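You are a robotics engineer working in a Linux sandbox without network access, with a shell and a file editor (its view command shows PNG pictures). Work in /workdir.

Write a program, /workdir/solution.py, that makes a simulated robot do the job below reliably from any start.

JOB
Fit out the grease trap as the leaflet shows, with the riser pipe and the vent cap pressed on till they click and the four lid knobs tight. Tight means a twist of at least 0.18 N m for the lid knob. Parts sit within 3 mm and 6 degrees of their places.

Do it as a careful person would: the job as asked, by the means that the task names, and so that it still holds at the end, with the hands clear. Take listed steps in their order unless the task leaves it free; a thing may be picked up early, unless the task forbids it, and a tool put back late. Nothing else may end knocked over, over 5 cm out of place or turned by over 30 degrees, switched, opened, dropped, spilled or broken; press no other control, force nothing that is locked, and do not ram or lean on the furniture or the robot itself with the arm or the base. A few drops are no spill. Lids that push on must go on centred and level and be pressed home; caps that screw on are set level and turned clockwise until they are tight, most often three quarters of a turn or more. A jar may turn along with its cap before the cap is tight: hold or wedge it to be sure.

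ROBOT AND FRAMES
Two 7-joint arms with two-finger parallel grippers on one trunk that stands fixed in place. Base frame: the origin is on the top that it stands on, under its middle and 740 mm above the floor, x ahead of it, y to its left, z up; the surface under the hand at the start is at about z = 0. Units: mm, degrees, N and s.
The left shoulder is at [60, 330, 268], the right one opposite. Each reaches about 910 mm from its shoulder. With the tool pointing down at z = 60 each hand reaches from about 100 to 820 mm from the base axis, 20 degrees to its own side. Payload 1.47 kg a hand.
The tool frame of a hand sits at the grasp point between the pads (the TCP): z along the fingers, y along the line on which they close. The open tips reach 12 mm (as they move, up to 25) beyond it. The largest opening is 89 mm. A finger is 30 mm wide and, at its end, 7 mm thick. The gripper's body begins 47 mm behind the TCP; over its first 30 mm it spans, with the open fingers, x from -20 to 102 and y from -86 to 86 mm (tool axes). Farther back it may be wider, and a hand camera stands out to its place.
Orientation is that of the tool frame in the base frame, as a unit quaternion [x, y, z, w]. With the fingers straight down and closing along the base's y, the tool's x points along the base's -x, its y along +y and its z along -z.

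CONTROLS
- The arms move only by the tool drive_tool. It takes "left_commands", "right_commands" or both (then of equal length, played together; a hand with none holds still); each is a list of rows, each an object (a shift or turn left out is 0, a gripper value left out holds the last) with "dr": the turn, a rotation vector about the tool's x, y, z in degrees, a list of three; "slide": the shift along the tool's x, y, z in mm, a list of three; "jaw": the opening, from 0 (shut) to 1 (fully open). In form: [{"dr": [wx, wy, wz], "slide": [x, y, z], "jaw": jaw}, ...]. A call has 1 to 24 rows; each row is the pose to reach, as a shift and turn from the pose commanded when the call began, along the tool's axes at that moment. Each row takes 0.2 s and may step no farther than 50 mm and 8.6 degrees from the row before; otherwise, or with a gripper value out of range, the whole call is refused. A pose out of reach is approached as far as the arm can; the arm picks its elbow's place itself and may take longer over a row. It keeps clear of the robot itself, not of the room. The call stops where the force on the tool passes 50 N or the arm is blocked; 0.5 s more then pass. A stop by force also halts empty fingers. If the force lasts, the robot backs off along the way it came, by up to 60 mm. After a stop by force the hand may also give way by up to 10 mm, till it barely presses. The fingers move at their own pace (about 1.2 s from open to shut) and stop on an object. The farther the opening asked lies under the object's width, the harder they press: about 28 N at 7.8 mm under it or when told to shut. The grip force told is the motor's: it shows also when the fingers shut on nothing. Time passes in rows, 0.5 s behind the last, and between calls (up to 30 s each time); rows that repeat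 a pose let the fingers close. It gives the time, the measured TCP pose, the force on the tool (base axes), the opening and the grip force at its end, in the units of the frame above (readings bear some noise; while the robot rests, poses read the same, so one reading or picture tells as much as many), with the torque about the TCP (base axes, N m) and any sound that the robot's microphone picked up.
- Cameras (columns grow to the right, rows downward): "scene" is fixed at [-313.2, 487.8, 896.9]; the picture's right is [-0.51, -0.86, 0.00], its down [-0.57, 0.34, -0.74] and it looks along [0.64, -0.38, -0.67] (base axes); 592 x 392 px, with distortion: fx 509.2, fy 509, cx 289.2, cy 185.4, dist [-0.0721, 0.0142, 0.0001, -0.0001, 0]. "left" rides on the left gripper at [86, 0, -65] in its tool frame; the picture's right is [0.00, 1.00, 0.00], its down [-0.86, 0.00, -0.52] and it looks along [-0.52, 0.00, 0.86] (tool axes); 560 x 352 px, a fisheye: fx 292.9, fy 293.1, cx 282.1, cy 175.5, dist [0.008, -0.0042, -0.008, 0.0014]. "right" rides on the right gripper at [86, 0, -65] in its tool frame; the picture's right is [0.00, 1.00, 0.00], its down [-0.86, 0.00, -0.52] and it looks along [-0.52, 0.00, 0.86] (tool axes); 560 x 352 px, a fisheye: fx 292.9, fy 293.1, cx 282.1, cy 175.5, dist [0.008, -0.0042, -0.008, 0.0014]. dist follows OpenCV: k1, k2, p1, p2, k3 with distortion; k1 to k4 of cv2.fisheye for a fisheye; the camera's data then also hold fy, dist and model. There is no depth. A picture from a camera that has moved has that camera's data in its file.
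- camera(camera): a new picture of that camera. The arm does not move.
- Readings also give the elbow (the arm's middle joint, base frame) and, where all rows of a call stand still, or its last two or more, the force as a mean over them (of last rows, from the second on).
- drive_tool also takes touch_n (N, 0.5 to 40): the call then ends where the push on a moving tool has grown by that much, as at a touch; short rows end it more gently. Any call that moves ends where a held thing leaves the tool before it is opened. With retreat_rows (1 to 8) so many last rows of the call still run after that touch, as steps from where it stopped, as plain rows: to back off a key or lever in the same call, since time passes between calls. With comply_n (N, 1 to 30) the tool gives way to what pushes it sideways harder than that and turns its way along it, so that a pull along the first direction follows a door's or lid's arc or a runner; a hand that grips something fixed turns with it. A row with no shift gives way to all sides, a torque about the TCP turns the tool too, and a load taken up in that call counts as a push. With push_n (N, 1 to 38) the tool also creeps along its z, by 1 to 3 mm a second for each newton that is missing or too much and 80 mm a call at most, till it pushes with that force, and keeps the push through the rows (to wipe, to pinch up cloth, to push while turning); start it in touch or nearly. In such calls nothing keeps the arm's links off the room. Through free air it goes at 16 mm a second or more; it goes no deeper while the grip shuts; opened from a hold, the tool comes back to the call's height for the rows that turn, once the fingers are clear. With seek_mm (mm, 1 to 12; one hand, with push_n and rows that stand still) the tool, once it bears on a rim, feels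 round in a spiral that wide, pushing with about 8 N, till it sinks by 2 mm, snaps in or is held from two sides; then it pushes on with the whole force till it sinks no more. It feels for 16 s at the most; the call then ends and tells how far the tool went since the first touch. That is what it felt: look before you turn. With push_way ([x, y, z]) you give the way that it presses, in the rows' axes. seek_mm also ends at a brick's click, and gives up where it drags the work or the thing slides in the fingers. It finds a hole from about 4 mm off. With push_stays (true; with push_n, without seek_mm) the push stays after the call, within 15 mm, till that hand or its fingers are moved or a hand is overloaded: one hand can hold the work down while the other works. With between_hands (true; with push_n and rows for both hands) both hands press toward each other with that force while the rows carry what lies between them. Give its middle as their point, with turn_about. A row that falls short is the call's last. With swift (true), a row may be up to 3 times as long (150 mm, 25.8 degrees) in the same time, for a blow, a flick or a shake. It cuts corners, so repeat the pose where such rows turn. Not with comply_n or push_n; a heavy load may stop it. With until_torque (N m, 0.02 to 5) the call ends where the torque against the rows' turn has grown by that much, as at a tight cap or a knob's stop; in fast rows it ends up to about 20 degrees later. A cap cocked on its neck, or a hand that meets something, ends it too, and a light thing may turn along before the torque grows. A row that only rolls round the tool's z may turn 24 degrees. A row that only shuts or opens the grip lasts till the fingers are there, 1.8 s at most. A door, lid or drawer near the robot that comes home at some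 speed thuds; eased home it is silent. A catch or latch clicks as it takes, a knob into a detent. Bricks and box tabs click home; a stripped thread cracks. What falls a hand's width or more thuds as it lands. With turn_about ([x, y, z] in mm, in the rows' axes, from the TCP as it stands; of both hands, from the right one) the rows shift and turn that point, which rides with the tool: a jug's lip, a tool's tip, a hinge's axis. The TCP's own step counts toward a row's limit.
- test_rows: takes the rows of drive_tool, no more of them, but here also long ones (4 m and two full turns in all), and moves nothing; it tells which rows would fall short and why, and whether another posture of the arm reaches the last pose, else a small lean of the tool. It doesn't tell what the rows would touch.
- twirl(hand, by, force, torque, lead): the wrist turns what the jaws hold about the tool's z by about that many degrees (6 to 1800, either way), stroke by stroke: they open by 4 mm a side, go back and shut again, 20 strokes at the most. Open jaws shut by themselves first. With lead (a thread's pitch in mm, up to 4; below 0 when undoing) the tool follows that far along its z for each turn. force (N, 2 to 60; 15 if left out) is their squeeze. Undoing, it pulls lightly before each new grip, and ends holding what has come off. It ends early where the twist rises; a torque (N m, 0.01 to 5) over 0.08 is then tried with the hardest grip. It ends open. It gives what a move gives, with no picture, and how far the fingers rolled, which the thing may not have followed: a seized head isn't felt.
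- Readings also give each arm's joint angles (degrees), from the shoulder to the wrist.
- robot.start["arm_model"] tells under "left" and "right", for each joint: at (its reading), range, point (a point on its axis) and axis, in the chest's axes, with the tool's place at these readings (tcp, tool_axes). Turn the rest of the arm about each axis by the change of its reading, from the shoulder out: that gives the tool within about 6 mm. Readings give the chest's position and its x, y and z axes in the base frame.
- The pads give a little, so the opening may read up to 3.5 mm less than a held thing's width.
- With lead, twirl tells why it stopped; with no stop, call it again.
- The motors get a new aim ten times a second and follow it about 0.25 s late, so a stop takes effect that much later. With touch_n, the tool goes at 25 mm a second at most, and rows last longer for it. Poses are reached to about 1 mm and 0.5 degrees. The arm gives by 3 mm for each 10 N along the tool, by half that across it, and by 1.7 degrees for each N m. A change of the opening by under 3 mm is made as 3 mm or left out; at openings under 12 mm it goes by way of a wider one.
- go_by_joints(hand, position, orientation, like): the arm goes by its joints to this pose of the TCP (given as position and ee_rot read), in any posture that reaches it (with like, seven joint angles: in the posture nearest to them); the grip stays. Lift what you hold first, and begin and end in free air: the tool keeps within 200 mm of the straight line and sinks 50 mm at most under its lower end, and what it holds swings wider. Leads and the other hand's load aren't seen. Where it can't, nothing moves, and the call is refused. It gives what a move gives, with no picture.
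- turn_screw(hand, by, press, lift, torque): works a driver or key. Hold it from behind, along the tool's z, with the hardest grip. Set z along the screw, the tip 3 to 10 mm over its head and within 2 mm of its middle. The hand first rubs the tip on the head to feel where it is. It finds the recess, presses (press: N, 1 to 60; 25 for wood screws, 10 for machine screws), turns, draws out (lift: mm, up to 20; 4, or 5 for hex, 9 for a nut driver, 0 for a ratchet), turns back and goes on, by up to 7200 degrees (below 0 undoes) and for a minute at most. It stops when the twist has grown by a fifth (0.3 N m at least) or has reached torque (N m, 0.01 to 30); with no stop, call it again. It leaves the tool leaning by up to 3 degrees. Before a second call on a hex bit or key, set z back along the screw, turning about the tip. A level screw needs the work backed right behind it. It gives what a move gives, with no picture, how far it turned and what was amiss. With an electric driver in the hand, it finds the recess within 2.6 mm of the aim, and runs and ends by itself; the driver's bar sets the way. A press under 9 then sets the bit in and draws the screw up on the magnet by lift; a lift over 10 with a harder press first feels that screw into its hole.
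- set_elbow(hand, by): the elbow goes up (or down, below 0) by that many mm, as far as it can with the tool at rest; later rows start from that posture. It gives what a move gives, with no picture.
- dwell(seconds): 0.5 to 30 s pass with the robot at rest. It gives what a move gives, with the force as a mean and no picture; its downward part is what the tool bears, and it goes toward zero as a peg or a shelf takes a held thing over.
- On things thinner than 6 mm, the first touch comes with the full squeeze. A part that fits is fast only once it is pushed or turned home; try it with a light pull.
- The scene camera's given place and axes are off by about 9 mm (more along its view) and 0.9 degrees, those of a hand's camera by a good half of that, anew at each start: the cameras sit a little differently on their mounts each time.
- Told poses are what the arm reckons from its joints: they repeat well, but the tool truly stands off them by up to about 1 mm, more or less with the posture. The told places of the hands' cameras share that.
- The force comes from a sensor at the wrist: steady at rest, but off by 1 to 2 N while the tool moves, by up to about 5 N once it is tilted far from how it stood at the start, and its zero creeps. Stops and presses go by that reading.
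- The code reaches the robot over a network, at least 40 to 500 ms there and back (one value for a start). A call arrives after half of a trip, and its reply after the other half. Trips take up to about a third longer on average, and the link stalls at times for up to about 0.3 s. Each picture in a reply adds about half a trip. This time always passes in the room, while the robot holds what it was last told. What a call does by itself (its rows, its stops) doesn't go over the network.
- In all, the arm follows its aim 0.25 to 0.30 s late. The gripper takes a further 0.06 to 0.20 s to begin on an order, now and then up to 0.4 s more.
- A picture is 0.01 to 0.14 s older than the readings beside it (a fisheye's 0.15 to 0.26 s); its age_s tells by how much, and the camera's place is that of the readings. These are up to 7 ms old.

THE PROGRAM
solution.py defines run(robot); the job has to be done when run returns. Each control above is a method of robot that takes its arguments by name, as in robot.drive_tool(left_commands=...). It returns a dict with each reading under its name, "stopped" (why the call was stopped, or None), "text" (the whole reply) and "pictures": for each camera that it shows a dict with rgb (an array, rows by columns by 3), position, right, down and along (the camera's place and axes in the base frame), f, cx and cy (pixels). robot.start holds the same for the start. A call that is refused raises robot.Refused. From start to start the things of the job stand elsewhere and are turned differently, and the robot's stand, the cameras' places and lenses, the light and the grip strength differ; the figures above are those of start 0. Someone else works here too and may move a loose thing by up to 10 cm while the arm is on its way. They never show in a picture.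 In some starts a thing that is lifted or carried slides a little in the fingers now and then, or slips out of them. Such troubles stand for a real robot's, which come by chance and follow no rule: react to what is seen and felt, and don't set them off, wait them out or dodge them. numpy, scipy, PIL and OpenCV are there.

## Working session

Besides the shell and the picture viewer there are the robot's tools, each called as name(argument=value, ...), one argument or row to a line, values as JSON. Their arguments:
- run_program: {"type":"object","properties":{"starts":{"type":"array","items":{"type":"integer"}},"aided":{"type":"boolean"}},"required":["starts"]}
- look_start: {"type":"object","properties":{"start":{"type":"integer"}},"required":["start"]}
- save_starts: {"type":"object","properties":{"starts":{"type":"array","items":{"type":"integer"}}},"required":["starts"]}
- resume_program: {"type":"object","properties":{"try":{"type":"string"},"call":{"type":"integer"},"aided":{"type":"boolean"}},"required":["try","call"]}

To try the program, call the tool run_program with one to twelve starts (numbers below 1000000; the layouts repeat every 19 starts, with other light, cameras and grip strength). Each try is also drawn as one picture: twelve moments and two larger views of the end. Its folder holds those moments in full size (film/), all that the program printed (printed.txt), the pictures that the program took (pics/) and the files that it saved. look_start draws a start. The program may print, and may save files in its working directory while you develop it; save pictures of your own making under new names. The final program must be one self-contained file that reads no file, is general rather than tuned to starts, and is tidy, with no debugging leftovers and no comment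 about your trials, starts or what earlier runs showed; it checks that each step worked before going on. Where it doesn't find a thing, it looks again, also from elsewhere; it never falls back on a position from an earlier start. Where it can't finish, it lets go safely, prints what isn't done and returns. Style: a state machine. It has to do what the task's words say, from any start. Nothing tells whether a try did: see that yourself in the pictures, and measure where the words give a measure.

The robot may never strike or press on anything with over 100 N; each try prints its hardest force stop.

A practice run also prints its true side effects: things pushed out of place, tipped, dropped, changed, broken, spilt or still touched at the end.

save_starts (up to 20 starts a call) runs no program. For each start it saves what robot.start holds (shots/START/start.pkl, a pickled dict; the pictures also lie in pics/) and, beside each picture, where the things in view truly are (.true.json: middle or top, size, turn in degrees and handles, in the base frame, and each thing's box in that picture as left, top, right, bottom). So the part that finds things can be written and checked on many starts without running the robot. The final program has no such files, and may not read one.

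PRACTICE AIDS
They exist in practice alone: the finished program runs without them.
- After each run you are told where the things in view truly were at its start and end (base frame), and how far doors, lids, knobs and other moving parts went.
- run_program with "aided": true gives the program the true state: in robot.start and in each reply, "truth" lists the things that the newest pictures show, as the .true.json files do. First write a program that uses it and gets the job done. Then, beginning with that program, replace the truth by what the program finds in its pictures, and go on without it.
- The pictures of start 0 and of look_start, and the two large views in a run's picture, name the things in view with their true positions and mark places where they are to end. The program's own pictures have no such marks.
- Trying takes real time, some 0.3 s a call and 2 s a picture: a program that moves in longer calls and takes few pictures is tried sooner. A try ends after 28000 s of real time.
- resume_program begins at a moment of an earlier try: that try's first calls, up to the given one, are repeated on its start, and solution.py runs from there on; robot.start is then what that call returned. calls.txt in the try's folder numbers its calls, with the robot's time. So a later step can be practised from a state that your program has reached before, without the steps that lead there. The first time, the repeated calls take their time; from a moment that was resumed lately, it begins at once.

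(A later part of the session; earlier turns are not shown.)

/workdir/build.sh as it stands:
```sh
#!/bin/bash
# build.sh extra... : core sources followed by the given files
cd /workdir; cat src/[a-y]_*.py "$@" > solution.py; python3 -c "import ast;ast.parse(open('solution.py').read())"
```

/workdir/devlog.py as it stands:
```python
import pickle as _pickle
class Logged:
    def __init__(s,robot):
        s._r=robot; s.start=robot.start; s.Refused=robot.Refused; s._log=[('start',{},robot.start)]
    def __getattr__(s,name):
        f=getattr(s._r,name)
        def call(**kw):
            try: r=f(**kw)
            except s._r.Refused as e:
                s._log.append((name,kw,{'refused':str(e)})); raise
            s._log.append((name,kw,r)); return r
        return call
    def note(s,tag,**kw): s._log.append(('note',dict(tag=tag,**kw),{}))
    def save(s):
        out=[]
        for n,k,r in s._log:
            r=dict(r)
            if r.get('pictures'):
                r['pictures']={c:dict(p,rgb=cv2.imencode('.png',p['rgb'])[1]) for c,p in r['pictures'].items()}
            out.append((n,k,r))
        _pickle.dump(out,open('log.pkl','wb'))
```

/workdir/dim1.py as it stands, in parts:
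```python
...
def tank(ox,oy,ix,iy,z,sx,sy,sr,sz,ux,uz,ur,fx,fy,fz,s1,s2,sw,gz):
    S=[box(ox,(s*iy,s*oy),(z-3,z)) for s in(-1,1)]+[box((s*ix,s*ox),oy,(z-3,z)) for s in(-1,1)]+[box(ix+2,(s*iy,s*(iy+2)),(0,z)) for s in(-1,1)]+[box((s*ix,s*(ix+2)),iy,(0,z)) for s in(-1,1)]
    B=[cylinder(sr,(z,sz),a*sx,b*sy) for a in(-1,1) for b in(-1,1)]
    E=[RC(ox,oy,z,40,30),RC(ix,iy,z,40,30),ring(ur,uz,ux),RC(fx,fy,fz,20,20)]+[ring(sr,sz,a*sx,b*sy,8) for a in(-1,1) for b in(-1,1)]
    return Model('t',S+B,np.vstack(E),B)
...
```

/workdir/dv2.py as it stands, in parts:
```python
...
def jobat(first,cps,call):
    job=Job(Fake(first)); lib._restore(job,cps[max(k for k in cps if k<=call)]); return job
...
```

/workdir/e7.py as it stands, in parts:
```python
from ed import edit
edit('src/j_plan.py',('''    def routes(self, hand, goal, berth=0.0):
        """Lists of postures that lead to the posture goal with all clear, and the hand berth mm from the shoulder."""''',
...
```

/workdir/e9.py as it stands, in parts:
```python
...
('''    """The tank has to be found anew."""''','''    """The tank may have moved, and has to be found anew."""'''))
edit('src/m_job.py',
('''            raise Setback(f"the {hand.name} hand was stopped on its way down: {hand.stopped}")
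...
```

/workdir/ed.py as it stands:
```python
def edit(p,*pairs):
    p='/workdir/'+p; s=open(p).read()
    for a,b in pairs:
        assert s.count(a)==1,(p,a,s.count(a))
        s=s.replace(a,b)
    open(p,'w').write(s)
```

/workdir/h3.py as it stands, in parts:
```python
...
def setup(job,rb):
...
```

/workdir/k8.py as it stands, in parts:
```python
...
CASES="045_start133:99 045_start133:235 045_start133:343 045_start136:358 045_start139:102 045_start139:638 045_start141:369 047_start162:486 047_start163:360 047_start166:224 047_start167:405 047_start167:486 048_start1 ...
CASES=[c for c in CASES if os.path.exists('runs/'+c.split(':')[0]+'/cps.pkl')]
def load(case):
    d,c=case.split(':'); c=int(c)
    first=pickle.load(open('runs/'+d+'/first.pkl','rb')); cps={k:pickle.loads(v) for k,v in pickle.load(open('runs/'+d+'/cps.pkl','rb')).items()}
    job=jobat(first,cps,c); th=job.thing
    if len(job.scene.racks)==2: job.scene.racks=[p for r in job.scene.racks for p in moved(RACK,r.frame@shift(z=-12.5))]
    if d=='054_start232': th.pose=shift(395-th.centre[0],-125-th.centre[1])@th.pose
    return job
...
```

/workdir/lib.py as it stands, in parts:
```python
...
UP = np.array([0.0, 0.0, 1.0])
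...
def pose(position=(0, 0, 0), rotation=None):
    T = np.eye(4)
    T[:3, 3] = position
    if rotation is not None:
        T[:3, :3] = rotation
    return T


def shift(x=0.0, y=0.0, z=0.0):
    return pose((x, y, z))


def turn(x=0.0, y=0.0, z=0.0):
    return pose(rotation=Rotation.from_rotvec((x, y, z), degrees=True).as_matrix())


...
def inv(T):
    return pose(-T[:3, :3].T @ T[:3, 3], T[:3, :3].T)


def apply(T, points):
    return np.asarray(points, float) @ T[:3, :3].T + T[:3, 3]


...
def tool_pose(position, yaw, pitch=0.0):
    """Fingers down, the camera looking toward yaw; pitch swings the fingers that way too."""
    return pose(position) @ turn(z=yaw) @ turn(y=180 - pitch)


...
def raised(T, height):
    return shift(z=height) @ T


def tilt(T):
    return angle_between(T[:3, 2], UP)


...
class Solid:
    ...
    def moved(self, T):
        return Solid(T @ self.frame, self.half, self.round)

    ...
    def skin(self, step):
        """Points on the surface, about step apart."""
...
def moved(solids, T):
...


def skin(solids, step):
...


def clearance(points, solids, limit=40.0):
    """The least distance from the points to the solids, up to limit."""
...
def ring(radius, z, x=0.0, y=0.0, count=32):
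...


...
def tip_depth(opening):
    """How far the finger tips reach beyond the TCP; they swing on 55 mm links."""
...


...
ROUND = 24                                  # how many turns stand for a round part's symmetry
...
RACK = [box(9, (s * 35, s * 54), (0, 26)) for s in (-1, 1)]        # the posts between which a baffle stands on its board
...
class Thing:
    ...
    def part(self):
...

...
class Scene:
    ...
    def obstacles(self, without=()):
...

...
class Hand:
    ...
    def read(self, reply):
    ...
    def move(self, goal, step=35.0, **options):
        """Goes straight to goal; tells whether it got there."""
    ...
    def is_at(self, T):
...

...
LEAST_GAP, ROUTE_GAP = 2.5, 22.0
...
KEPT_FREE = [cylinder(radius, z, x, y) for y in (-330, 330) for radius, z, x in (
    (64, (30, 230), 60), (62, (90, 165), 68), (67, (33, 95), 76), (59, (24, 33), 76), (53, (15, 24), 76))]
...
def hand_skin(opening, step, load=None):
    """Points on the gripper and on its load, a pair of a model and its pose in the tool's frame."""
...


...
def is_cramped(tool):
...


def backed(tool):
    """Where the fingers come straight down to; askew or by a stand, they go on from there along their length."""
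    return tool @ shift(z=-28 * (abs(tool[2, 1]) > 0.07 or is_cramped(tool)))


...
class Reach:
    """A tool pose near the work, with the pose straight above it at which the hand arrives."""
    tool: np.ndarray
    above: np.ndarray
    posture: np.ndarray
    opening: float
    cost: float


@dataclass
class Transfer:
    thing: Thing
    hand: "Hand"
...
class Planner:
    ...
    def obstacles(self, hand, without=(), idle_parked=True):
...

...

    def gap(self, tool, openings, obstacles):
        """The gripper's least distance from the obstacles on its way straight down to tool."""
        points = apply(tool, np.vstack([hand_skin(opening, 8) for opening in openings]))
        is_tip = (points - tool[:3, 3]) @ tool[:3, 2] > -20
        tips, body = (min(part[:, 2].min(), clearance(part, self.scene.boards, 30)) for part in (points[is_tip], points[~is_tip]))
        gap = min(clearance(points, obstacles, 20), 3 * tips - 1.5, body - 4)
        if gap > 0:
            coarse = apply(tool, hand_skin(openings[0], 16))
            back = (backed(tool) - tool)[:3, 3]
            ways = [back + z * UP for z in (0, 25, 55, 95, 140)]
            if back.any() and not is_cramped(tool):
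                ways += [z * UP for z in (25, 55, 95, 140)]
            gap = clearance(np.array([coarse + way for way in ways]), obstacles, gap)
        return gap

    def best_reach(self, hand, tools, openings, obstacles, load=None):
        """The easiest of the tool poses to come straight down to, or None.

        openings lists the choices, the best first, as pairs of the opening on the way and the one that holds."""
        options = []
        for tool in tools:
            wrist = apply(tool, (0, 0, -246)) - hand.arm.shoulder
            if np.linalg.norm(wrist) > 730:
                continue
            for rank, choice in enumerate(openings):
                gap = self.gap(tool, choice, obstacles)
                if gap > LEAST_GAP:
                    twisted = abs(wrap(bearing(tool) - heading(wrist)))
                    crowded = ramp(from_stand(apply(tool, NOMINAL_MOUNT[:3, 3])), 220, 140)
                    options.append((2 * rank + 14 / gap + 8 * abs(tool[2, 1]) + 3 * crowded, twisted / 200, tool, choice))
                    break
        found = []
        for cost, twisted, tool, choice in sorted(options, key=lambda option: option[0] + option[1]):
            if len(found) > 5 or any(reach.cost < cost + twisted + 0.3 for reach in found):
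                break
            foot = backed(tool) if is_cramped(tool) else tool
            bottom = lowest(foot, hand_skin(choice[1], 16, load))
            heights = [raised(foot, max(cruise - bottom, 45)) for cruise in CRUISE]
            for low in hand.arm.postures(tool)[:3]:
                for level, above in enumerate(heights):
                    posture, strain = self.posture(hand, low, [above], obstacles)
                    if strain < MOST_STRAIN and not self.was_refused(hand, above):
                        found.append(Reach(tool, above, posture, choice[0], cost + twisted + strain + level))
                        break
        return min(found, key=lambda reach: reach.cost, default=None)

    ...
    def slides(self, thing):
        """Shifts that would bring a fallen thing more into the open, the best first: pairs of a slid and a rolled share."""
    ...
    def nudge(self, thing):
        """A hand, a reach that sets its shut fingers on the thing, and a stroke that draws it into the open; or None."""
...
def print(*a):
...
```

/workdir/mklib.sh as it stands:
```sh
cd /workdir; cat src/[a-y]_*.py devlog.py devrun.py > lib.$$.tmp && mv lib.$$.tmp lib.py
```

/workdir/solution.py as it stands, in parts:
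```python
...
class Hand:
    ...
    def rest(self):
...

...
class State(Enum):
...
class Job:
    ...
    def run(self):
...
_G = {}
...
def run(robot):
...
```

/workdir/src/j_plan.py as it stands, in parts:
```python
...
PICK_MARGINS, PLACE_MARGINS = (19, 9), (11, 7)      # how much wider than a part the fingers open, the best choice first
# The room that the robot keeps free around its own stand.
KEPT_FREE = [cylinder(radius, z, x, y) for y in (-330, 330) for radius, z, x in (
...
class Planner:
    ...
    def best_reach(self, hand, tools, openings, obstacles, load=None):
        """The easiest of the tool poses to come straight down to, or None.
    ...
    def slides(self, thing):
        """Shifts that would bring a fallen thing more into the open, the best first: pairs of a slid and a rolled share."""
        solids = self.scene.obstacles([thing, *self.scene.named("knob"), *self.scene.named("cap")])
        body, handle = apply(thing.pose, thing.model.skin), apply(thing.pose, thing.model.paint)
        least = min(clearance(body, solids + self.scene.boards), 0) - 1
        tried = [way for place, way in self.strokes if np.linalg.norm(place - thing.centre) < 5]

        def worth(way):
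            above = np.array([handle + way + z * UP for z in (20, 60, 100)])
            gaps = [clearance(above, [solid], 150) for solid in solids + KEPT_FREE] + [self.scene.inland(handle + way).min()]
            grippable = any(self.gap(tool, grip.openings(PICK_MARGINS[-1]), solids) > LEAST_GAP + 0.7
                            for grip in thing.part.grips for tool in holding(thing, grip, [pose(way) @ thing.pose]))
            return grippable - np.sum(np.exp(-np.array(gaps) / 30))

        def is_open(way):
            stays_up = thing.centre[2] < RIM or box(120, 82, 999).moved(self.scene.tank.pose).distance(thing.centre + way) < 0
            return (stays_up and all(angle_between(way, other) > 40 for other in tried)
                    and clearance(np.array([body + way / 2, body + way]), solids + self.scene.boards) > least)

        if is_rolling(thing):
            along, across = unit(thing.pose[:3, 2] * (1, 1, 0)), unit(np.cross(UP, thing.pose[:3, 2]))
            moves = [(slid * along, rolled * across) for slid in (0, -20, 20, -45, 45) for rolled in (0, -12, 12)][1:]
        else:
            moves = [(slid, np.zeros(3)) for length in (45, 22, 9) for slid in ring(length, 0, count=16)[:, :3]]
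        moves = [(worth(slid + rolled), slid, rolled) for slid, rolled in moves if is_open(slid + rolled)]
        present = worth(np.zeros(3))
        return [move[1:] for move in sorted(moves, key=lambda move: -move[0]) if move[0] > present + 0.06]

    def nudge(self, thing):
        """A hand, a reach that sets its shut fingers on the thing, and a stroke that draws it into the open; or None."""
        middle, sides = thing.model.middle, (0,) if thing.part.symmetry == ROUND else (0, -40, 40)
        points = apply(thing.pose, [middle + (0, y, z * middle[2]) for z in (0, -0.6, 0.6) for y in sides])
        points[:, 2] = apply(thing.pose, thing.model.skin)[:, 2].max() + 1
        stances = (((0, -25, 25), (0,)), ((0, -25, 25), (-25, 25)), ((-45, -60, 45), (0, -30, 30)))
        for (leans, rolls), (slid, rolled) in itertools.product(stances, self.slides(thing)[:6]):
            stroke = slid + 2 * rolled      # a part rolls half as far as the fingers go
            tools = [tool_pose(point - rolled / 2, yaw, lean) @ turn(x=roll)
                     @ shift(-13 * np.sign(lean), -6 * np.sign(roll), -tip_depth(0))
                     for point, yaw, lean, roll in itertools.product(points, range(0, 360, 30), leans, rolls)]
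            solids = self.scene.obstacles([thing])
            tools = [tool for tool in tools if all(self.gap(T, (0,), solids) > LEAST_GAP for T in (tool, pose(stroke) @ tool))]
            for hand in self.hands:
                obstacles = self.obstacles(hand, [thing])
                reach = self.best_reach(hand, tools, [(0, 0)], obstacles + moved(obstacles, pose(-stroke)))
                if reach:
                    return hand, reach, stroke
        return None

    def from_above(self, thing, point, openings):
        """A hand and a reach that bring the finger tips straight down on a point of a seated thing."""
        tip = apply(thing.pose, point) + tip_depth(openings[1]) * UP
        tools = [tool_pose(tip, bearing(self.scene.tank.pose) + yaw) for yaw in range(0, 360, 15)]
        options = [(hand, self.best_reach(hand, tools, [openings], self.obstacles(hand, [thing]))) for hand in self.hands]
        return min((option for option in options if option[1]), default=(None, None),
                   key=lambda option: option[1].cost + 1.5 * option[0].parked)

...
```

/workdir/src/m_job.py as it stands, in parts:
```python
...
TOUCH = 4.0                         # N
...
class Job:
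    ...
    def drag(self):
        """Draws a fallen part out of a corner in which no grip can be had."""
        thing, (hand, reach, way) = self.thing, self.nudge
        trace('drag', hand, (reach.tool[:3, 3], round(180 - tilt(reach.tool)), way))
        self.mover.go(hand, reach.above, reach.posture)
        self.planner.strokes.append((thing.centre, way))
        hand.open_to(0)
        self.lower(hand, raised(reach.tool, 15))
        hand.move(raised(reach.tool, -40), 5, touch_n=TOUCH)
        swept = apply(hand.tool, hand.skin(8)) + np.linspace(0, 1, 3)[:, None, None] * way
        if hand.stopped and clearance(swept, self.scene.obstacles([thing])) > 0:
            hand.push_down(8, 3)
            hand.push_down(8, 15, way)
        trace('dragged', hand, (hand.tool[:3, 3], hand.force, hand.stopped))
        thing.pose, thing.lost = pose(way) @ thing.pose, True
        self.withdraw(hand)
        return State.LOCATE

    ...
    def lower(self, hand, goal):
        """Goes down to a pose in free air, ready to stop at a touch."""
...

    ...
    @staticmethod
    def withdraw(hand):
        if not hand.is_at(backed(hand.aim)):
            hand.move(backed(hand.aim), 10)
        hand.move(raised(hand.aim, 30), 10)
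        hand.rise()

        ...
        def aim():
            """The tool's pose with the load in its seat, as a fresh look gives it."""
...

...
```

```bash
cd /workdir && cat > k9.py <<'E'
from k8 import *
def tgap(sc,tool,obst,depth,stroke):
    pts=apply(tool,hand_skin(0,8))
    is_tip=(pts-tool[:3,3])@tool[:3,2]>-20
    tips, body = (min(part[:, 2].min(), clearance(part, sc.boards, 30)) for part in (pts[is_tip], pts[~is_tip]))
    g=min(clearance(pts,obst,20),3*tips-1.5,body-4)
    if g<LEAST_GAP: return None
    co=apply(tool,hand_skin(0,12))
    for depth in (0,35,70,105):
        w=-depth*tool[:3,2]
        path=[w*s for s in np.linspace(0,1,int(depth/12)+2)]+[w+z*UP for z in range(12,150,12)]
        if clearance(np.array([co+p for p in path]),obst,g)>LEAST_GAP: return depth
    return -1
k=int(sys.argv[1])
for case in [c for c in CASES if c not in('050_start204:1048',)][k::2]:
    job=load(case); thing=th=job.thing; sc=job.scene; obst=sc.obstacles([th])+KEPT_FREE; t0=time.time()
    if abs(apply(inv(sc.tank.pose),th.centre)[1])<70 and abs(apply(inv(sc.tank.pose),th.centre)[0])<122: continue
    middle, sides = thing.model.middle, (0,) if thing.part.symmetry == ROUND else (0, -40, 40,-60,60)
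    points = apply(thing.pose, [middle + (0, y, z * middle[2]) for z in (0, -0.6, 0.6) for y in sides])
    points[:, 2] = apply(thing.pose, thing.model.skin)[:, 2].max() + 1
    res={}
    for point,yaw,lean,roll in itertools.product(points,range(0,360,30),(0,-25,25,-45,45,60),(0,-25,25,-45,45,-60,60)):
        tool=tool_pose(point, yaw, lean) @ turn(x=roll) @ shift(-13 * np.sign(lean), -6 * np.sign(roll), -tip_depth(0))
        r=tgap(sc,tool,obst,0,0)
        if r is not None: res.setdefault(r,set()).add((lean,abs(roll)))
    sl=job.planner.slides(th)
    print(case,th.name,apply(inv(sc.tank.pose),th.centre).round(),'t%d'%tilt(th.pose),'slides',len(sl),'nudge',bool(job.planner.nudge(th)),{k:sorted(v) for k,v in res.items()},flush=True)
E
export OMP_NUM_THREADS=1; (python3 k9.py 0 > s1.txt 2>&1 &) ; python3 k9.py 1 > s2.txt 2>&1; sleep 25; cat s1.txt s2.txt | sort | cut -c1-330
```

```text
047_start162:486 knob [-37. -98.  14.] t79 slides 7 nudge False {35: [(-45, 0), (-45, 25), (-45, 45), (-45, 60), (-25, 60), (25, 60), (45, 0), (45, 25)], -1: [(-45, 0), (-45, 45), (-45, 60), (0, 60), (25, 60), (45, 0)]}
047_start163:360 cap [-72.  93.  10.] t180 slides 22 nudge False {}
047_start166:224 knob [ 11. -81.  47.] t113 slides 22 nudge False {}
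047_start167:405 knob [ 30. -79.  16.] t112 slides 22 nudge False {-1: [(-45, 60), (0, 60)], 35: [(-25, 60), (0, 60), (25, 60)]}
047_start167:486 cap [ 51. 132.  10.] t180 slides 20 nudge False {0: [(-25, 0), (-25, 25)]}
048_start173:194 outlet baffle [-32. 122.   4.] t87 slides 0 nudge False {0: [(-25, 0), (-25, 25)], 35: [(-45, 0), (-25, 0), (-25, 25), (-25, 45), (0, 25), (25, 25)]}
048_start174:231 outlet baffle [-43. 137.   4.] t88 slides 0 nudge False {0: [(-25, 0), (-25, 25), (0, 25)], 35: [(-45, 0), (-25, 0), (-25, 25), (0, 25), (25, 25)], 70: [(-25, 0), (-25, 25)]}
048_start182:133 outlet baffle [-135.  123.   42.] t128 slides 0 nudge False {0: [(-45, 0), (-45, 25), (-45, 45), (-45, 60), (-25, 0), (-25, 25), (-25, 45), (-25, 60), (0, 0), (0, 25), (0, 45), (0, 60), (25, 0), (25, 25), (25, 45), (25, 60), (45, 0), (45, 25), (45, 45), (45, 60), (60, 0), (60, 25), (60, 45), (60, 60)], 35: [(-25
050_start199:516 knob [-139.   36.   14.] t95 slides 5 nudge True {35: [(-45, 45), (-45, 60), (-25, 45), (-25, 60), (0, 45), (0, 60), (25, 45), (25, 60)], -1: [(25, 60)]}
050_start204:104 riser [-145.  -43.   19.] t89 slides 8 nudge False {0: [(-45, 60), (-25, 60), (0, 45), (0, 60), (25, 60)], 35: [(-45, 45), (-45, 60), (-25, 45), (-25, 60), (0, 45), (0, 60), (25, 45), (25, 60), (45, 45)], -1: [(-25, 60), (25, 60)], 70: [(-45, 60)]}
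052_start211:110 riser [-150.  -22.   19.] t89 slides 2 nudge False {35: [(-45, 0), (-45, 25), (-45, 45), (-45, 60), (-25, 45), (-25, 60), (0, 45), (0, 60), (25, 45), (25, 60), (45, 0), (45, 25), (45, 45)], -1: [(-45, 60), (-25, 45), (0, 60), (25, 60), (45, 45)], 0: [(-45, 60)]}
052_start217:104 riser [-145.    1.   20.] t94 slides 2 nudge False {}
052_start220:280 outlet baffle [-20. 127.   4.] t87 slides 16 nudge False {0: [(-25, 0), (-25, 25)], 35: [(-25, 0)], -1: [(25, 25)], 70: [(-45, 25)]}
052_start222:1487 cap [-58. -94.   9.] t180 slides 24 nudge True {35: [(-45, 45), (-45, 60), (-25, 45), (-25, 60), (0, 45), (0, 60), (25, 45), (25, 60)], -1: [(25, 60)]}
052_start223:302 outlet baffle [ -1. 126.   4.] t87 slides 0 nudge False {0: [(-45, 0), (-25, 0), (-25, 25), (0, 0), (0, 25), (0, 45), (25, 0), (25, 25), (45, 0)], 35: [(-45, 0), (-45, 25), (-25, 0), (-25, 25), (0, 25), (25, 25)], -1: [(0, 25)], 70: [(-45, 25)]}
054_start232:60 riser [-85. 110.  19.] t89 slides 8 nudge False {35: [(-45, 25), (-25, 0), (-25, 25), (0, 45)], 70: [(-25, 0), (-25, 25), (-25, 45)]}
```

```bash
cd /workdir && cp lib.py lib_old.py && cat > e10.py <<'E'
from ed import edit
edit('src/j_plan.py',
('''def backed(tool):
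    """Where the fingers come straight down to; askew or by a stand, they go on from there along their length."""
    return tool @ shift(z=-28 * (abs(tool[2, 1]) > 0.07 or is_cramped(tool)))
''','''def backed(tool, depth=0):
    """Where the fingers come straight down to; askew, by a stand or by depth under an overhang, they go on along their length."""
    return tool @ shift(z=-max(depth, 28 * (abs(tool[2, 1]) > 0.07 or is_cramped(tool))))
'''),
('''    opening: float
    cost: float


@dataclass
class Transfer''','''    opening: float
    cost: float
    depth: float = 0.0              # how far the fingers go in under an overhang


@dataclass
class Transfer'''),
('''    def gap(self, tool, openings, obstacles):
        """The gripper's least distance from the obstacles on its way straight down to tool."""''',
'''    def gap(self, tool, openings, obstacles, depth=0):
        """The gripper's least distance from the obstacles on its way down to tool."""'''),
('''            back = (backed(tool) - tool)[:3, 3]
            ways = [back + z * UP for z in (0, 25, 55, 95, 140)]
            if back.any() and not is_cramped(tool):
                ways += [z * UP for z in (25, 55, 95, 140)]
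            gap = clearance(np.array([coarse + way for way in ways]), obstacles, gap)
''','''            back, rises = (backed(tool, depth) - tool)[:3, 3], np.outer(np.arange(0, 150, 14), UP)
            ways = [back + rises, np.outer(np.arange(14, depth, 14), -tool[:3, 2])]
            if back.any() and not depth and not is_cramped(tool):
                ways.append(rises)
            gap = clearance(coarse + np.vstack(ways)[:, None], obstacles, gap)
'''),
('''obstacles, load=None):
        """The easiest of the tool poses to come straight down to, or None.''','''obstacles, load=None, depth=0):
        """The easiest of the tool poses to come down to, or None.'''),
("gap = self.gap(tool, choice, obstacles)","gap = self.gap(tool, choice, obstacles, depth)"),
("foot = backed(tool) if is_cramped(tool) else tool","foot = backed(tool, depth) if depth or is_cramped(tool) else tool"),
("cost + twisted + strain + level))","cost + twisted + strain + level, depth))"),
)
E
PYTHONPATH=. python3 e10.py && sh mklib.sh && cat > k10.py <<'E'
from dv2 import *
import lib_old,glob
rows=[]
for d in sorted(glob.glob('runs/049*')+glob.glob('runs/052*')+glob.glob('runs/054*')):
    first=pickle.load(open(d+'/first.pkl','rb')); cps={k:pickle.loads(v) for k,v in pickle.load(open(d+'/cps.pkl','rb')).items()}
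    for c,cp in cps.items():
        if cp['state']!='PICK': continue
        job=jobat(first,cps,c); p=job.transfer; pl=job.planner
        if len(job.scene.racks)==2: job.scene.racks=[q for r in job.scene.racks for q in moved(RACK,r.frame@shift(z=-12.5))]
        ob=pl.obstacles(p.hand,[p.thing])
        for w,r in (('pick',p.pick),('place',p.place)):
            op=(r.opening,p.grip.width)
            a=lib_old.Planner.gap(pl,r.tool,op,ob); b=pl.gap(r.tool,op,ob); rows.append((a,b))
            if b<a-0.3 and b<5: print(d[5:],c,p.thing.name,w,p.grip.lean,'%.1f %.1f'%(a,b))
print(len(rows))
E
python3 k10.py | tail -30
```

```text
049_start194 60 riser pick -105 4.5 3.9
052_start225 238 outlet baffle pick -120 3.6 2.3
052_start227 248 inlet baffle pick -82 3.9 -1.2
054_start232 60 riser pick -105 4.1 3.6
644
```

```bash
cd /workdir && python3 - <<'E'
s=open('src/j_plan.py').read()
a=s.index('    def nudge(self, thing):'); b=s.index('    def from_above(')
s=s[:a]+'''    def nudge(self, thing):
        """A hand, a reach that sets its shut fingers on the thing, and a stroke that draws it into the open; or None."""
        middle, sides = thing.model.middle, (0,) if thing.part.symmetry == ROUND else (0, -40, 40, -60, 60)
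        points = apply(thing.pose, [middle + (0, y, z * middle[2]) for z in (0, -0.6, 0.6) for y in sides])
        points[:, 2] = apply(thing.pose, thing.model.skin)[:, 2].max() + 1
        solids, slides = self.scene.obstacles([thing]), self.slides(thing)
        for leans, rolls, depth in STANCES if slides else ():
            stands = [tool_pose(point, yaw, lean) @ turn(x=roll) @ shift(-13 * np.sign(lean), -6 * np.sign(roll), -tip_depth(0))
                      for point, yaw, lean, roll in itertools.product(points, range(0, 360, 30), leans, rolls)]
            stands = [tool for tool in stands if self.gap(tool, (0,), solids, depth) > LEAST_GAP]
            for (slid, rolled), hand in itertools.product(slides, self.hands):
                stroke = slid + 2 * rolled      # a part rolls half as far as the fingers go
                steps = np.linspace(np.zeros(3), stroke, int(np.linalg.norm(stroke) / 50) + 2)
                swept = [solid for step in steps for solid in moved(self.obstacles(hand, [thing]), pose(-step))]
                reach = self.best_reach(hand, [pose(-rolled / 2) @ tool for tool in stands], [(0, 0)], swept, depth=depth)
                if reach:
                    return hand, reach, stroke
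        return None

'''+s[b:]
s=s.replace('''# The room that the robot keeps''','''# How shut fingers may be set on a part to drag it, the best first: leans, rolls, and the depth under an overhang.
STANCES = (((0, -25, 25), (0,), 0), ((0, -25, 25), (-25, 25), 0), ((-45, -60, 45), (0, -30, 30), 0),
           ((-25, -45, 45), (0, -25, 25), 40), ((0, -25, 25, -45), (-45, 45, -60, 60), 40), ((-25, -45), (0, -25, 25), 75))
# The room that the robot keeps''')
s=s.replace('''            moves = [(slid, np.zeros(3)) for length in (45, 22, 9) for slid in ring(length, 0, count=16)[:, :3]]
''','''            moves = [(slid, np.zeros(3)) for length in (45, 22, 9, 135) for slid in ring(length, 0, count=16)[:, :3]]
''')
s=s.replace('''        return [move[1:] for move in sorted(moves, key=lambda move: -move[0]) if move[0] > present + 0.06]''',
'''        moves.sort(key=lambda move: (np.linalg.norm(move[1]) > 50, -move[0]))
        return [move[1:] for move in moves if move[0] > present + 0.06]''')
open('src/j_plan.py','w').write(s)
E
sh mklib.sh; cat > k9.py <<'E'
from k8 import *
k=int(sys.argv[1])
for case in [c for c in CASES if c not in('050_start204:1048',)][k::2]:
    job=load(case); thing=th=job.thing; sc=job.scene; t0=time.time(); T=inv(sc.tank.pose)
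    n=job.planner.nudge(th); t1=time.time()-t0
    print(case,th.name,apply(T,th.centre).round(),'t%d'%tilt(th.pose),'slides',len(job.planner.slides(th)),'%.0fs'%t1,n and (n[0].name,(T[:3,:3]@n[2]).round(),'depth',n[1].depth,'axes z',n[1].tool[2,:3].round(2),'dir',(T[:3,:3]@n[1].tool[:3,2]).round(1),'cost %.1f'%n[1].cost),flush=True)
E
export OMP_NUM_THREADS=1; (python3 k9.py 0 > s1.txt 2>&1 &) ; python3 k9.py 1 > s2.txt 2>&1; while pgrep -f k9.py >/dev/null; do sleep 2; done; cat s1.txt s2.txt | sort | sed 's/array//g' | cut -c1-230
```

```text
047_start162:486 knob [-37. -98.  14.] t79 slides 7 2s ('right', ([ 44., -26.,   0.]), 'depth', 40, 'axes z', ([ 0.71,  0.  , -0.71]), 'dir', ([-0.4,  0.6, -0.7]), 'cost 6.7')
047_start163:360 cap [-72.  93.  10.] t180 slides 23 9s None
047_start166:224 knob [ 11. -81.  47.] t113 slides 31 8s None
047_start167:405 knob [ 30. -79.  16.] t112 slides 30 5s ('right', ([  0., -45.,   0.]), 'depth', 40, 'axes z', ([-0.42,  0.78, -0.45]), 'dir', ([ 0.2,  0.9, -0.5]), 'cost 17.3')
047_start167:486 cap [ 51. 132.  10.] t180 slides 22 12s ('left', ([-45.,  -0.,   0.]), 'depth', 0, 'axes z', ([ 0.42,  0.  , -0.91]), 'dir', ([ 0.2, -0.4, -0.9]), 'cost 5.5')
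048_start173:194 outlet baffle [-32. 122.   4.] t87 slides 0 1s None
048_start174:231 outlet baffle [-43. 137.   4.] t88 slides 0 3s None
048_start178:348 outlet baffle [ 9.  0. 15.] t87 slides 20 3s ('left', ([-6., -6.,  0.]), 'depth', 0, 'axes z', ([-0.,  0., -1.]), 'dir', ([ 0.,  0., -1.]), 'cost 2.1')
048_start182:133 outlet baffle [-135.  123.   42.] t128 slides 0 1s None
050_start199:516 knob [-139.   36.   14.] t95 slides 5 2s ('left', ([-19.,   6.,   0.]), 'depth', 0, 'axes z', ([ 0.87,  0.  , -0.5 ]), 'dir', ([ 0.9,  0. , -0.5]), 'cost 7.0')
050_start201:378 outlet baffle [13. 16. 58.] t88 slides 9 3s ('left', ([-0., 22.,  0.]), 'depth', 0, 'axes z', ([-0.,  0., -1.]), 'dir', ([ 0.,  0., -1.]), 'cost 1.6')
050_start204:104 riser [-145.  -43.   19.] t89 slides 8 3s ('left', ([ -2., -45.,   0.]), 'depth', 0, 'axes z', ([ 0.87,  0.  , -0.5 ]), 'dir', ([ 0.9,  0. , -0.5]), 'cost 9.0')
050_start204:341 outlet baffle [ 60. -45.  79.] t110 slides 6 1s ('left', ([-42.,  17.,   0.]), 'depth', 0, 'axes z', ([-0.42,  0.  , -0.91]), 'dir', ([ 0.4,  0.2, -0.9]), 'cost 3.4')
052_start209:812 outlet baffle [10. -0. 32.] t90 slides 13 2s ('left', ([-22.,   0.,   0.]), 'depth', 0, 'axes z', ([-0.,  0., -1.]), 'dir', ([ 0., -0., -1.]), 'cost 1.7')
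052_start211:110 riser [-150.  -22.   19.] t89 slides 2 3s ('right', ([ 2., 20.,  0.]), 'depth', 40, 'axes z', ([ 0.42, -0.78, -0.45]), 'dir', ([ 0.9,  0.3, -0.5]), 'cost 9.7')
052_start211:470 outlet baffle [ 9.  0. 17.] t89 slides 18 3s ('left', ([-6.,  6.,  0.]), 'depth', 0, 'axes z', ([-0.,  0., -1.]), 'dir', ([ 0.,  0., -1.]), 'cost 2.3')
052_start217:104 riser [-145.    1.   20.] t94 slides 2 3s None
052_start220:280 outlet baffle [-20. 127.   4.] t87 slides 16 2s ('left', ([45.,  0.,  0.]), 'depth', 0, 'axes z', ([ 0.42,  0.  , -0.91]), 'dir', ([ 0.2, -0.4, -0.9]), 'cost 5.8')
052_start222:1018 outlet baffle [ 28. -10.  45.] t90 slides 15 3s ('left', ([  2., -22.,   0.]), 'depth', 0, 'axes z', ([-0.,  0., -1.]), 'dir', ([-0.,  0., -1.]), 'cost 2.6')
052_start222:1487 cap [-58. -94.   9.] t180 slides 28 10s ('left', ([  4., -45.,   0.]), 'depth', 40, 'axes z', ([ 0.71,  0.5 , -0.5 ]), 'dir', ([-0.2,  0.9, -0.5]), 'cost 8.2')
052_start223:302 outlet baffle [ -1. 126.   4.] t87 slides 0 1s None
052_start226:999 outlet baffle [22. 11. 44.] t90 slides 2 2s ('left', ([5., 7., 0.]), 'depth', 0, 'axes z', ([ 0.42,  0.  , -0.91]), 'dir', ([-0.1,  0.4, -0.9]), 'cost 1.9')
054_start232:60 riser [-85. 110.  19.] t89 slides 8 4s ('left', ([47., 20.,  0.]), 'depth', 40, 'axes z', ([ 0.71, -0.3 , -0.64]), 'dir', ([ 0.7, -0.3, -0.6]), 'cost 8.9')
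```

```bash
cd /workdir && python3 - <<'E'
s=open('src/j_plan.py').read()
a=s.index('    def nudge(self, thing):'); b=s.index('    def from_above(')
s=s[:a]+'''    def nudge(self, thing):
        """A hand, a reach that sets its shut fingers on the thing, and a stroke that draws it into the open; or None."""
        middle, sides = thing.model.middle, (0,) if thing.part.symmetry == ROUND else (0, -40, 40, -60, 60)
        points = apply(thing.pose, [middle + (0, y, z * middle[2]) for z in (0, -0.6, 0.6) for y in sides])
        points[:, 2] = apply(thing.pose, thing.model.skin)[:, 2].max() + 1
        solids, slides = self.scene.obstacles([thing]), self.slides(thing)

        @lru_cache(maxsize=None)
        def clear_tools(leans, rolls, depth):
            tools = [tool_pose(point, yaw, lean) @ turn(x=roll) @ shift(-13 * np.sign(lean), -6 * np.sign(roll), -tip_depth(0))
                     for point, yaw, lean, roll in itertools.product(points, range(0, 360, 30), leans, rolls)]
            return [tool for tool in tools if self.gap(tool, (0,), solids, depth) > LEAST_GAP]

        for batch, stance in itertools.product((slides[:6], slides[6:]), STANCES):
            for (slid, rolled), hand in itertools.product(batch, self.hands):
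                stroke = slid + 2 * rolled      # a part rolls half as far as the fingers go
                tools, obstacles = [pose(-rolled / 2) @ tool for tool in clear_tools(*stance)], self.obstacles(hand, [thing])
                reach = self.best_reach(hand, tools, [(0, 0)], obstacles + moved(obstacles, pose(-stroke)), depth=stance[2])
                if reach:
                    return hand, reach, stroke
        return None

'''+s[b:]
s=s.replace("(45, 22, 9, 135)","(45, 22, 9)")
s=s.replace('''        moves.sort(key=lambda move: (np.linalg.norm(move[1]) > 50, -move[0]))
        return [move[1:] for move in moves if move[0] > present + 0.06]''','''        return [move[1:] for move in sorted(moves, key=lambda move: -move[0]) if move[0] > present + 0.06]''')
open('src/j_plan.py','w').write(s)
E
cat > e10.py <<'E'
from ed import edit
edit('src/m_job.py',
('''        self.lower(hand, raised(reach.tool, 15))
        hand.move(raised(reach.tool, -40), 5, touch_n=TOUCH)
        swept = apply(hand.tool, hand.skin(8)) + np.linspace(0, 1, 3)[:, None, None] * way
        if hand.stopped and clearance(swept, self.scene.obstacles([thing])) > 0:
''','''        if reach.depth:
            self.lower(hand, raised(backed(reach.tool, reach.depth), 1.5))
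            hand.move(raised(reach.tool, 1.5), 10, touch_n=TOUCH)
        else:
            self.lower(hand, raised(reach.tool, 15))
        hand.move(raised(hand.aim, reach.tool[2, 3] - 40 - hand.aim[2, 3]), 5, touch_n=TOUCH)
        swept = apply(hand.tool, hand.skin(8)) + np.linspace(0, 1, 3)[:, None, None] * way
        if hand.stopped and clearance(swept, self.scene.obstacles([thing])) > 0:
'''),
('''        thing.pose, thing.lost = pose(way) @ thing.pose, True
        self.withdraw(hand)
''','''        thing.pose, thing.lost = pose(way) @ thing.pose, True
        self.withdraw(hand, reach.depth)
'''),
('''    def withdraw(hand):
        if not hand.is_at(backed(hand.aim)):
            hand.move(backed(hand.aim), 10)
''','''    def withdraw(hand, depth=0):
        if not hand.is_at(backed(hand.aim, depth)):
            hand.move(backed(hand.aim, depth), 10)
'''))
E
PYTHONPATH=. python3 e10.py; sh mklib.sh; grep -h "drag" runs/05[02]*/trace.txt runs/047*/trace.txt | sed 's/array//g' | cut -c1-150 | head -40
```

```text
   419 drag left (([218.3, 519.4,  55.8]), 25, ([-32.81,  39.04,   0.  ])) 
   425 dragged left (([185.6, 558.4,  31.5]), ([ 0.1,  0.3, -0.9]), '') 
   232 drag left (([ 338.35, -201.48,   49.02]), 0, ([  8.42, -20.33,   0.  ])) 
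   238 dragged left (([ 347.7, -221.7,   41.6]), ([-0.4,  2.9,  8.5]), '') 
   529 drag left (([ 371.15, -196.66,  164.51]), 0, ([45.,  0.,  0.])) 
   538 dragged left (([ 413.7, -198.9,  164.9]), ([-2.6, -0.1,  7.9]), '') 
   475 drag left (([373.28,  -1.14,  52.59]), 60, ([ 5.81, 19.14,  0.  ])) 
   284 drag left (([ 321.44, -224.57,  132.47]), 0, ([22.,  0.,  0.])) 
   294 dragged left (([ 339. , -229.2,   93.1]), ([-4.4, -5.5,  6.6]), '') 
   313 drag left (([ 320.32, -226.  ,  135.82]), 25, ([ 8.42, 20.33,  0.  ])) 
   317 dragged left (([ 320.7, -226.1,   96.2]), ([ 0.4, -0.4,  0.6]), '') 
   335 drag left (([ 320.46, -225.8 ,  135.97]), 25, ([ 6.36, -6.36,  0.  ])) 
   341 dragged left (([ 324.9, -231.4,   96.9]), ([-3. ,  3.1,  8.4]), '') 
   640 drag left (([492.54, 327.47,  47.23]), 25, ([-41.57, -17.22,   0.  ])) 
   646 dragged left (([456.9, 312.5,  40. ]), ([4.5, 3.6, 7.6]), '') 
   282 drag left (([292.05, -72.2 , 182.42]), 25, ([17.22, 41.57,  0.  ])) 
   286 dragged left (([292.2, -72.1, 142.4]), ([ 0.4, -0.2, -0.9]), '') 
   304 drag left (([292.07, -72.29, 181.11]), 25, ([-3.44,  8.31,  0.  ])) 
   308 dragged left (([292.3, -72.5, 141.8]), ([ 0.4, -0.1, -1.2]), '') 
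   246 drag left (([484.28,  11.54,  42.73]), 0, ([-8.31,  3.44,  0.  ])) 
   252 dragged left (([480.1,  12.6,  37.5]), ([ 3.1, -1. ,  7.5]), '') 
   271 drag left (([482.78,  65.46,  43.59]), 25, ([-15.56,  15.56,   0.  ])) 
   277 dragged left (([471. ,  77.1,  38.9]), ([ 2.1, -3.1,  7.3]), '') 
   91 drag left (([131.33, -38.18,  70.69]), 25, ([27.58, 14.68,  0.  ])) 
   102 dragged left (([160. , -24. ,  65.7]), ([0.3, 0. , 5.3]), '') 
   123 drag left (([127.1 , -21.33,  67.73]), 25, ([28.8 , 12.11, -0.  ])) 
   129 dragged left (([156.2, -10.1,  66.7]), ([0.5, 1.5, 6.3]), '') 
   282 drag left (([ 275.92, -202.13,   49.02]), 0, ([ 15.56, -15.56,   0.  ])) 
   288 dragged left (([ 290.8, -218.2,   41.6]), ([-2. ,  1.7,  8.8]), '') 
   994 drag left (([476.98,  -7.61,  44.28]), 25, ([ 0., 45.,  0.])) 
   1004 dragged left (([478.5,  34.9,  42.8]), ([ 0. , -3.4,  7.7]), '') 
   700 drag left (([332.52, -72.82,  81.36]), 0, ([ 0., 22.,  0.])) 
   704 dragged left (([332.9, -72.7,  60.9]), ([0.6, 0.2, 0.4]), "stopped in row 9 (left hand): the force on the tool changed by as much as was asked;
   722 drag left (([ 336.03, -102.13,   80.04]), 0, ([-15.56,  15.56,   0.  ])) 
   728 dragged left (([326. , -90.4,  64.9]), ([ 6.4, -2. ,  7.4]), '') 
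   747 drag left (([ 298.6 , -106.24,   80.19]), 0, ([15.56, 15.56,  0.  ])) 
   753 dragged left (([314.1, -93.9,  68.7]), ([-0.9, -1.2,  6.6]), '') 
   772 drag left (([ 336.58, -101.46,   77.64]), 0, ([-22.,   0.,   0.])) 
   778 dragged left (([ 318.9, -103.2,   69.4]), ([4.3, 0.9, 7.1]), '') 
   1286 drag left (([409.38, 120.51,  58.3 ]), 25, ([45.,  0.,  0.])) 
```

```bash
cd /workdir && cat rs.py; cat h3.py | head -40; for d in runs/05[02]*/trace.txt runs/047*/trace.txt; do grep -H -A3 "475 drag" $d | cut -c1-200; done
```

```text
# rs.py until run:call ...
import sys,pickle,os
R=[]
for a in sys.argv[2:]:
    d,c=a.split(':'); c=int(c); L=[x for x in pickle.load(open(f'runs/{d}/log.pkl','rb')) if x[0]!='note']; b=int(open(f'runs/{d}/base.txt').read()) if os.path.exists(f'runs/{d}/base.txt') else 0
    r=[x[2] for x in L[:c-b+1] if 'time_s' in x[2] and 'left_position' in x[2]][-1]; R.append((d,c,[r['time_s'],*r['right_position'],*r['left_position']]))
open('cfg.txt','w').write(repr(dict(resumes=R,hook='h3.py',until=sys.argv[1].replace('_',' '),drops={}))); os.system('./build.sh devlog.py devrun.py')
# practice only: drops parts on purpose. cfg drops={name:(low,high) share of the way}
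def setup(job,rb):
    rng=np.random.default_rng(int(abs(rb.start['left_position'][0]*10+rb.start['pictures']['left']['f']*1000))+_G.get('seed',0))
    todo=dict(_G['drops']); _G.get('onebaffle') and todo.pop(['inlet baffle','outlet baffle'][rng.integers(2)]); go=job.mover.go; fin=job.finish; choose=job.choose
    def truth(name): return [(t['centre'],t['yaw'],t['tilt']) for t in _last('truth') or [] if NM.get(t['name'])==name]
    def go2(hand,goal,posture):
        if not(hand.load and hand.load.name in todo and job.state.name in _G.get('states',('INSERT','SET_DOWN'))): return go(hand,goal,posture)
        share=rng.uniform(*todo.pop(hand.load.name))
        for o in job.hands:
            if o is not hand: job.mover.park(o)
        route=[hand.joints]+next(job.planner.routes(hand,posture)); path=np.vstack([np.linspace(a,b,20) for a,b in zip(route,route[1:])])
        T=hand.arm.forward(path)[0]; s=np.r_[0,np.cumsum(np.linalg.norm(np.diff(T[:,:3,3],axis=0),axis=1))]; k=int(np.searchsorted(s,min(share,1)*s[-1]-1e-6))
        if _G.get('over'): k=int(np.argmin(np.linalg.norm(T[:,:2,3]-job.scene.tank.pose[:2,3],axis=1))); share=min(share,.99)
        if share>=1: go(hand,goal,posture)
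        elif s[k]>15: go(hand,T[k],path[k])
        v=(T[min(k+1,len(T)-1)]-T[k])[:3,3]; v=unit(v*(1,1,0))*_G.get('speed',20)@hand.aim[:3,:3]*(share<1); j=(hand.opening+12)/FULL_OPENING
        hand.drive([{'slide':list(v*(i+1)),'jaw':j} for i in range(3)]); hand.open_to(0); hand.rest()
        print('DROPPED',hand.load.name,'share %.2f'%share,hand.tool[:3,3].round()); raise Setback('dropped on purpose')
    def fin2():
        if job.thing and not job.thing.done and job.thing.name!=_G['until']:
            print('GAVE UP',job.thing.name,truth(job.thing.name)); job.thing.done=True
            if job.thing.name in _G.get('stopfail',()): return fin()
            for h in job.hands: job.put_straight_down(h)
            return State.CHOOSE
        return fin()
    def choose2():
        if job.thing and job.thing.done: print('DONE',job.thing.name,truth(job.thing.name),'setbacks',job.setbacks,'plans',job.plans)
        for n in _G.get('skip',()):
            for t in job.scene.named(n): t.done=True
        one=_G.get('one') and job.thing and job.thing.done
        if _G.get('oneknob') and job.thing and job.thing.name=='knob':
            for t in job.scene.named('knob'): t.done=True
        s=choose()
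        if one: job.finish=fin
        return State.FINISH if one or job.thing.name==_G['until'] else s
    job.mover.go=go2; job.finish=fin2; job.choose=choose2
setup(job,rb); job.run()
runs/050_start199/trace.txt:   475 drag left (array([373.28,  -1.14,  52.59]), 60, array([ 5.81, 19.14,  0.  ])) 
runs/050_start199/trace.txt-Setback in DRAG: the left hand was stopped on its way down: stopped in row 6 (left hand): the force on the tool changed by as much as was asked; the commanded pose now lies
runs/050_start199/trace.txt-[482 t1022 cpu169] RECOVER knob
runs/050_start199/trace.txt-[483 t1023 cpu169] LOCATE knob
```

```bash
cd /workdir && python3 rs.py x 054_start232:60 052_start211:95 050_start204:89 052_start220:260 047_start162:480 && python3 - <<'E'
c=eval(open('cfg.txt').read()); c['one']=1; c['hook']='h4.py'
r=c['resumes'][0]; r[2][0]=196; r[2][1:4]=[418,-74,220]
open('cfg.txt','w').write(repr(c)); print(c)
s=open('h3.py').read().replace("setup(job,rb); job.run()","""if _G['resume'][0]=='054_start232':
    for h in job.hands: h.rest(); h.aim=h.arrival=h.tool; h.trail=[]
    job.thing.lost=True; job.state=State.LOCATE
if len(job.scene.racks)==2: job.scene.racks=[q for r in job.scene.racks for q in moved(RACK,r.frame@shift(z=-12.5))]
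job.setbacks=0
setup(job,rb); job.run()""")
open('h4.py','w').write(s)
E
sed -n 60,70p runs/053_start232/calls.txt; tail -2 solution.py; grep -c STANCES solution.py
```

```text
{'resumes': [('054_start232', 60, [196, 418, -74, 220, 59.2, 835.9, 438.3]), ('052_start211', 95, [250.1, 58.1, -836.9, 438.3, 294.7, -3.5, 166.6]), ('050_start204', 89, [200.3, 256.7, 191.9, 166.2, 59.0, 836.6, 438.5]), ('052_start220', 260, [634.3, 58.4, -836.0, 438.0, 463.1, -204.1, 161.5]), ('047_start162', 480, [1024.2, 57.7, -836.1, 438.5, 178.2, 12.9, 166.2])], 'hook': 'h4.py', 'until': 'x', 'drops': {}, 'one': 1}
60 157.9 s camera
61 181.1 s go_by_joints
62 182.9 s drive_tool
63 189.7 s drive_tool
64 191.2 s dwell
65 191.7 s camera
66 194.1 s drive_tool
67 196.7 s go_by_joints
68 198.5 s drive_tool
69 200.0 s dwell
70 200.5 s camera
    finally:
        rb.save(); _pickle.dump(_G.get('cps',{}),open('cps.pkl','wb'))
2
```

resume_program(
  try="053_start232",
  call=66,
  aided=true,
)

```text
start 232: the program ran to its end; ended at 194 s after 0 calls; force stops 0; side effects: none; picture: runs/055_start232/film.png
truly, at the start (base frame, mm): grease trap tank middle [285.0, -210.0, 67.0], turned -90.0 degrees; inlet baffle middle [347.0, 195.0, 59.0], turned -78.0 degrees; outlet baffle middle [357.0, 146.0, 57.0], turned -78.0 degrees; strainer basket middle [380.0, 59.0, 59.0], turned -78.0 degrees; trap lid middle [275.0, -533.0, 38.0], turned -132.0 degrees; riser pipe middle [418.0, -74.0, 19.0], turned -4.0 degrees; lid knob middle [210.0, -37.0, 18.0], turned -16.0 degrees; lid knob middle [75.0, 228.0, 10.0], turned 94.0 degrees; lid knob middle [233.0, 279.0, 10.0], turned -134.0 degrees; lid knob middle [36.0, -116.0, 10.0], turned -44.0 degrees; vent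 cap middle [242.0, 93.0, 18.0], turned -84.0 degrees; leaflet middle [560.0, -213.0, 133.0], turned -90.0 degrees; trap parts board middle [305.0, 100.0, 17.0], turned -78.0 degrees; trap lid board middle [304.0, -512.0, 9.0], turned -82.0 degrees
truly, at the end (base frame, mm): grease trap tank middle [285.0, -210.0, 67.0], turned -90.0 degrees; inlet baffle middle [347.0, 195.0, 59.0], turned -78.0 degrees; outlet baffle middle [357.0, 146.0, 57.0], turned -78.0 degrees; strainer basket middle [380.0, 59.0, 59.0], turned -78.0 degrees; trap lid middle [275.0, -533.0, 38.0], turned -132.0 degrees; riser pipe middle [395.0, -125.0, 19.0], turned -5.0 degrees; lid knob middle [210.0, -37.0, 18.0], turned -16.0 degrees; lid knob middle [75.0, 228.0, 10.0], turned 94.0 degrees; lid knob middle [233.0, 279.0, 10.0], turned -134.0 degrees; lid knob middle [36.0, -116.0, 10.0], turned -44.0 degrees; vent cap middle [242.0, 93.0, 18.0], turned -84.0 degrees; leaflet middle [560.0, -213.0, 133.0], turned -90.0 degrees; trap parts board middle [305.0, 100.0, 17.0], turned -78.0 degrees
truly, parts that move: tile snapper lever turns from 0 (shut) to 55 (open) degrees: -0 at the start, -0 to -0 on the way, -0 at the end
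Traceback (most recent call last):
  File "solution.py", line 2813, in run
    if cfg.get('hook'): exec(open('/workdir/'+cfg['hook']).read(),dict(globals(),job=job,rb=rb))
                        ~~~~^^^^^^^^^^^^^^^^^^^^^^^^^^^^^^^^^^^^^^^^^^^^^^^^^^^^^^^^^^^^^^^^^^^^
  File "<string>", line 37, in <module>
KeyError: 'resume'
Traceback (most recent call last):
  File "solution.py", line 2813, in run
    if cfg.get('hook'): exec(open('/workdir/'+cfg['hook']).read(),dict(globals(),job=job,rb=rb))
                        ~~~~^^^^^^^^^^^^^^^^^^^^^^^^^^^^^^^^^^^^^^^^^^^^^^^^^^^^^^^^^^^^^^^^^^^^
  File "<string>", line 37, in <module>
KeyError: 'resume'
```

resume_program(
  try="052_start211",
  call=95,
  aided=true,
)

```text
start 211: the program ran to its end; ended at 251 s after 0 calls; force stops 0; side effects: none; picture: runs/056_start211/film.png
truly, at the start (base frame, mm): grease trap tank middle [285.0, -210.0, 67.0], turned -90.0 degrees; inlet baffle middle [346.0, 195.0, 59.0], turned -78.0 degrees; outlet baffle middle [357.0, 146.0, 57.0], turned -78.0 degrees; strainer basket middle [380.0, 59.0, 59.0], turned -78.0 degrees; trap lid middle [262.0, -589.0, 38.0], turned -3.0 degrees; riser pipe middle [137.0, -68.0, 19.0], turned -81.0 degrees; lid knob middle [298.0, 23.0, 18.0], turned -172.0 degrees; lid knob middle [174.0, 112.0, 18.0], turned 48.0 degrees; lid knob middle [166.0, 270.0, 10.0], turned 96.0 degrees; lid knob middle [44.0, 228.0, 10.0], turned -79.0 degrees; vent cap middle [271.0, 81.0, 18.0], turned 56.0 degrees; leaflet middle [557.0, -232.0, 133.0], turned -89.0 degrees; trap parts board middle [305.0, 100.0, 17.0], turned -78.0 degrees
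truly, at the end (base frame, mm): grease trap tank middle [285.0, -210.0, 67.0], turned -90.0 degrees; inlet baffle middle [346.0, 195.0, 59.0], turned -78.0 degrees; outlet baffle middle [357.0, 146.0, 57.0], turned -78.0 degrees; strainer basket middle [377.0, 90.0, 59.0], turned -78.0 degrees; trap lid middle [262.0, -589.0, 38.0], turned -3.0 degrees; riser pipe middle [263.0, -60.0, 19.0], turned -97.0 degrees; lid knob middle [298.0, 23.0, 18.0], turned -172.0 degrees; lid knob middle [174.0, 112.0, 18.0], turned 48.0 degrees; lid knob middle [166.0, 270.0, 10.0], turned 96.0 degrees; lid knob middle [44.0, 228.0, 10.0], turned -79.0 degrees; vent cap middle [271.0, 81.0, 18.0], turned 56.0 degrees; trap parts board middle [305.0, 100.0, 17.0], turned -78.0 degrees; leaflet middle [557.0, -232.0, 133.0], turned -89.0 degrees; orange work t-shirt middle [262.0, -818.0, 44.0], its own corners (two of the hem, then the upper outer ends) [[270.0, -912.0, 3.0], [244.0, -808.0, 2.0], [391.0, -899.0, 12.0], [203.0, -887.0, 1.0]], the middle of its top edge [294.0, -708.0, 5.0], 12% lying open
truly, parts that move: tile snapper lever turns from 0 (shut) to 55 (open) degrees: -0 at the start, -0 to -0 on the way, -0 at the end
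Traceback (most recent call last):
  File "solution.py", line 2813, in run
    if cfg.get('hook'): exec(open('/workdir/'+cfg['hook']).read(),dict(globals(),job=job,rb=rb))
                        ~~~~^^^^^^^^^^^^^^^^^^^^^^^^^^^^^^^^^^^^^^^^^^^^^^^^^^^^^^^^^^^^^^^^^^^^
  File "<string>", line 37, in <module>
KeyError: 'resume'
Traceback (most recent call last):
  File "solution.py", line 2813, in run
    if cfg.get('hook'): exec(open('/workdir/'+cfg['hook']).read(),dict(globals(),job=job,rb=rb))
                        ~~~~^^^^^^^^^^^^^^^^^^^^^^^^^^^^^^^^^^^^^^^^^^^^^^^^^^^^^^^^^^^^^^^^^^^^
  File "<string>", line 37, in <module>
KeyError: 'resume'
```

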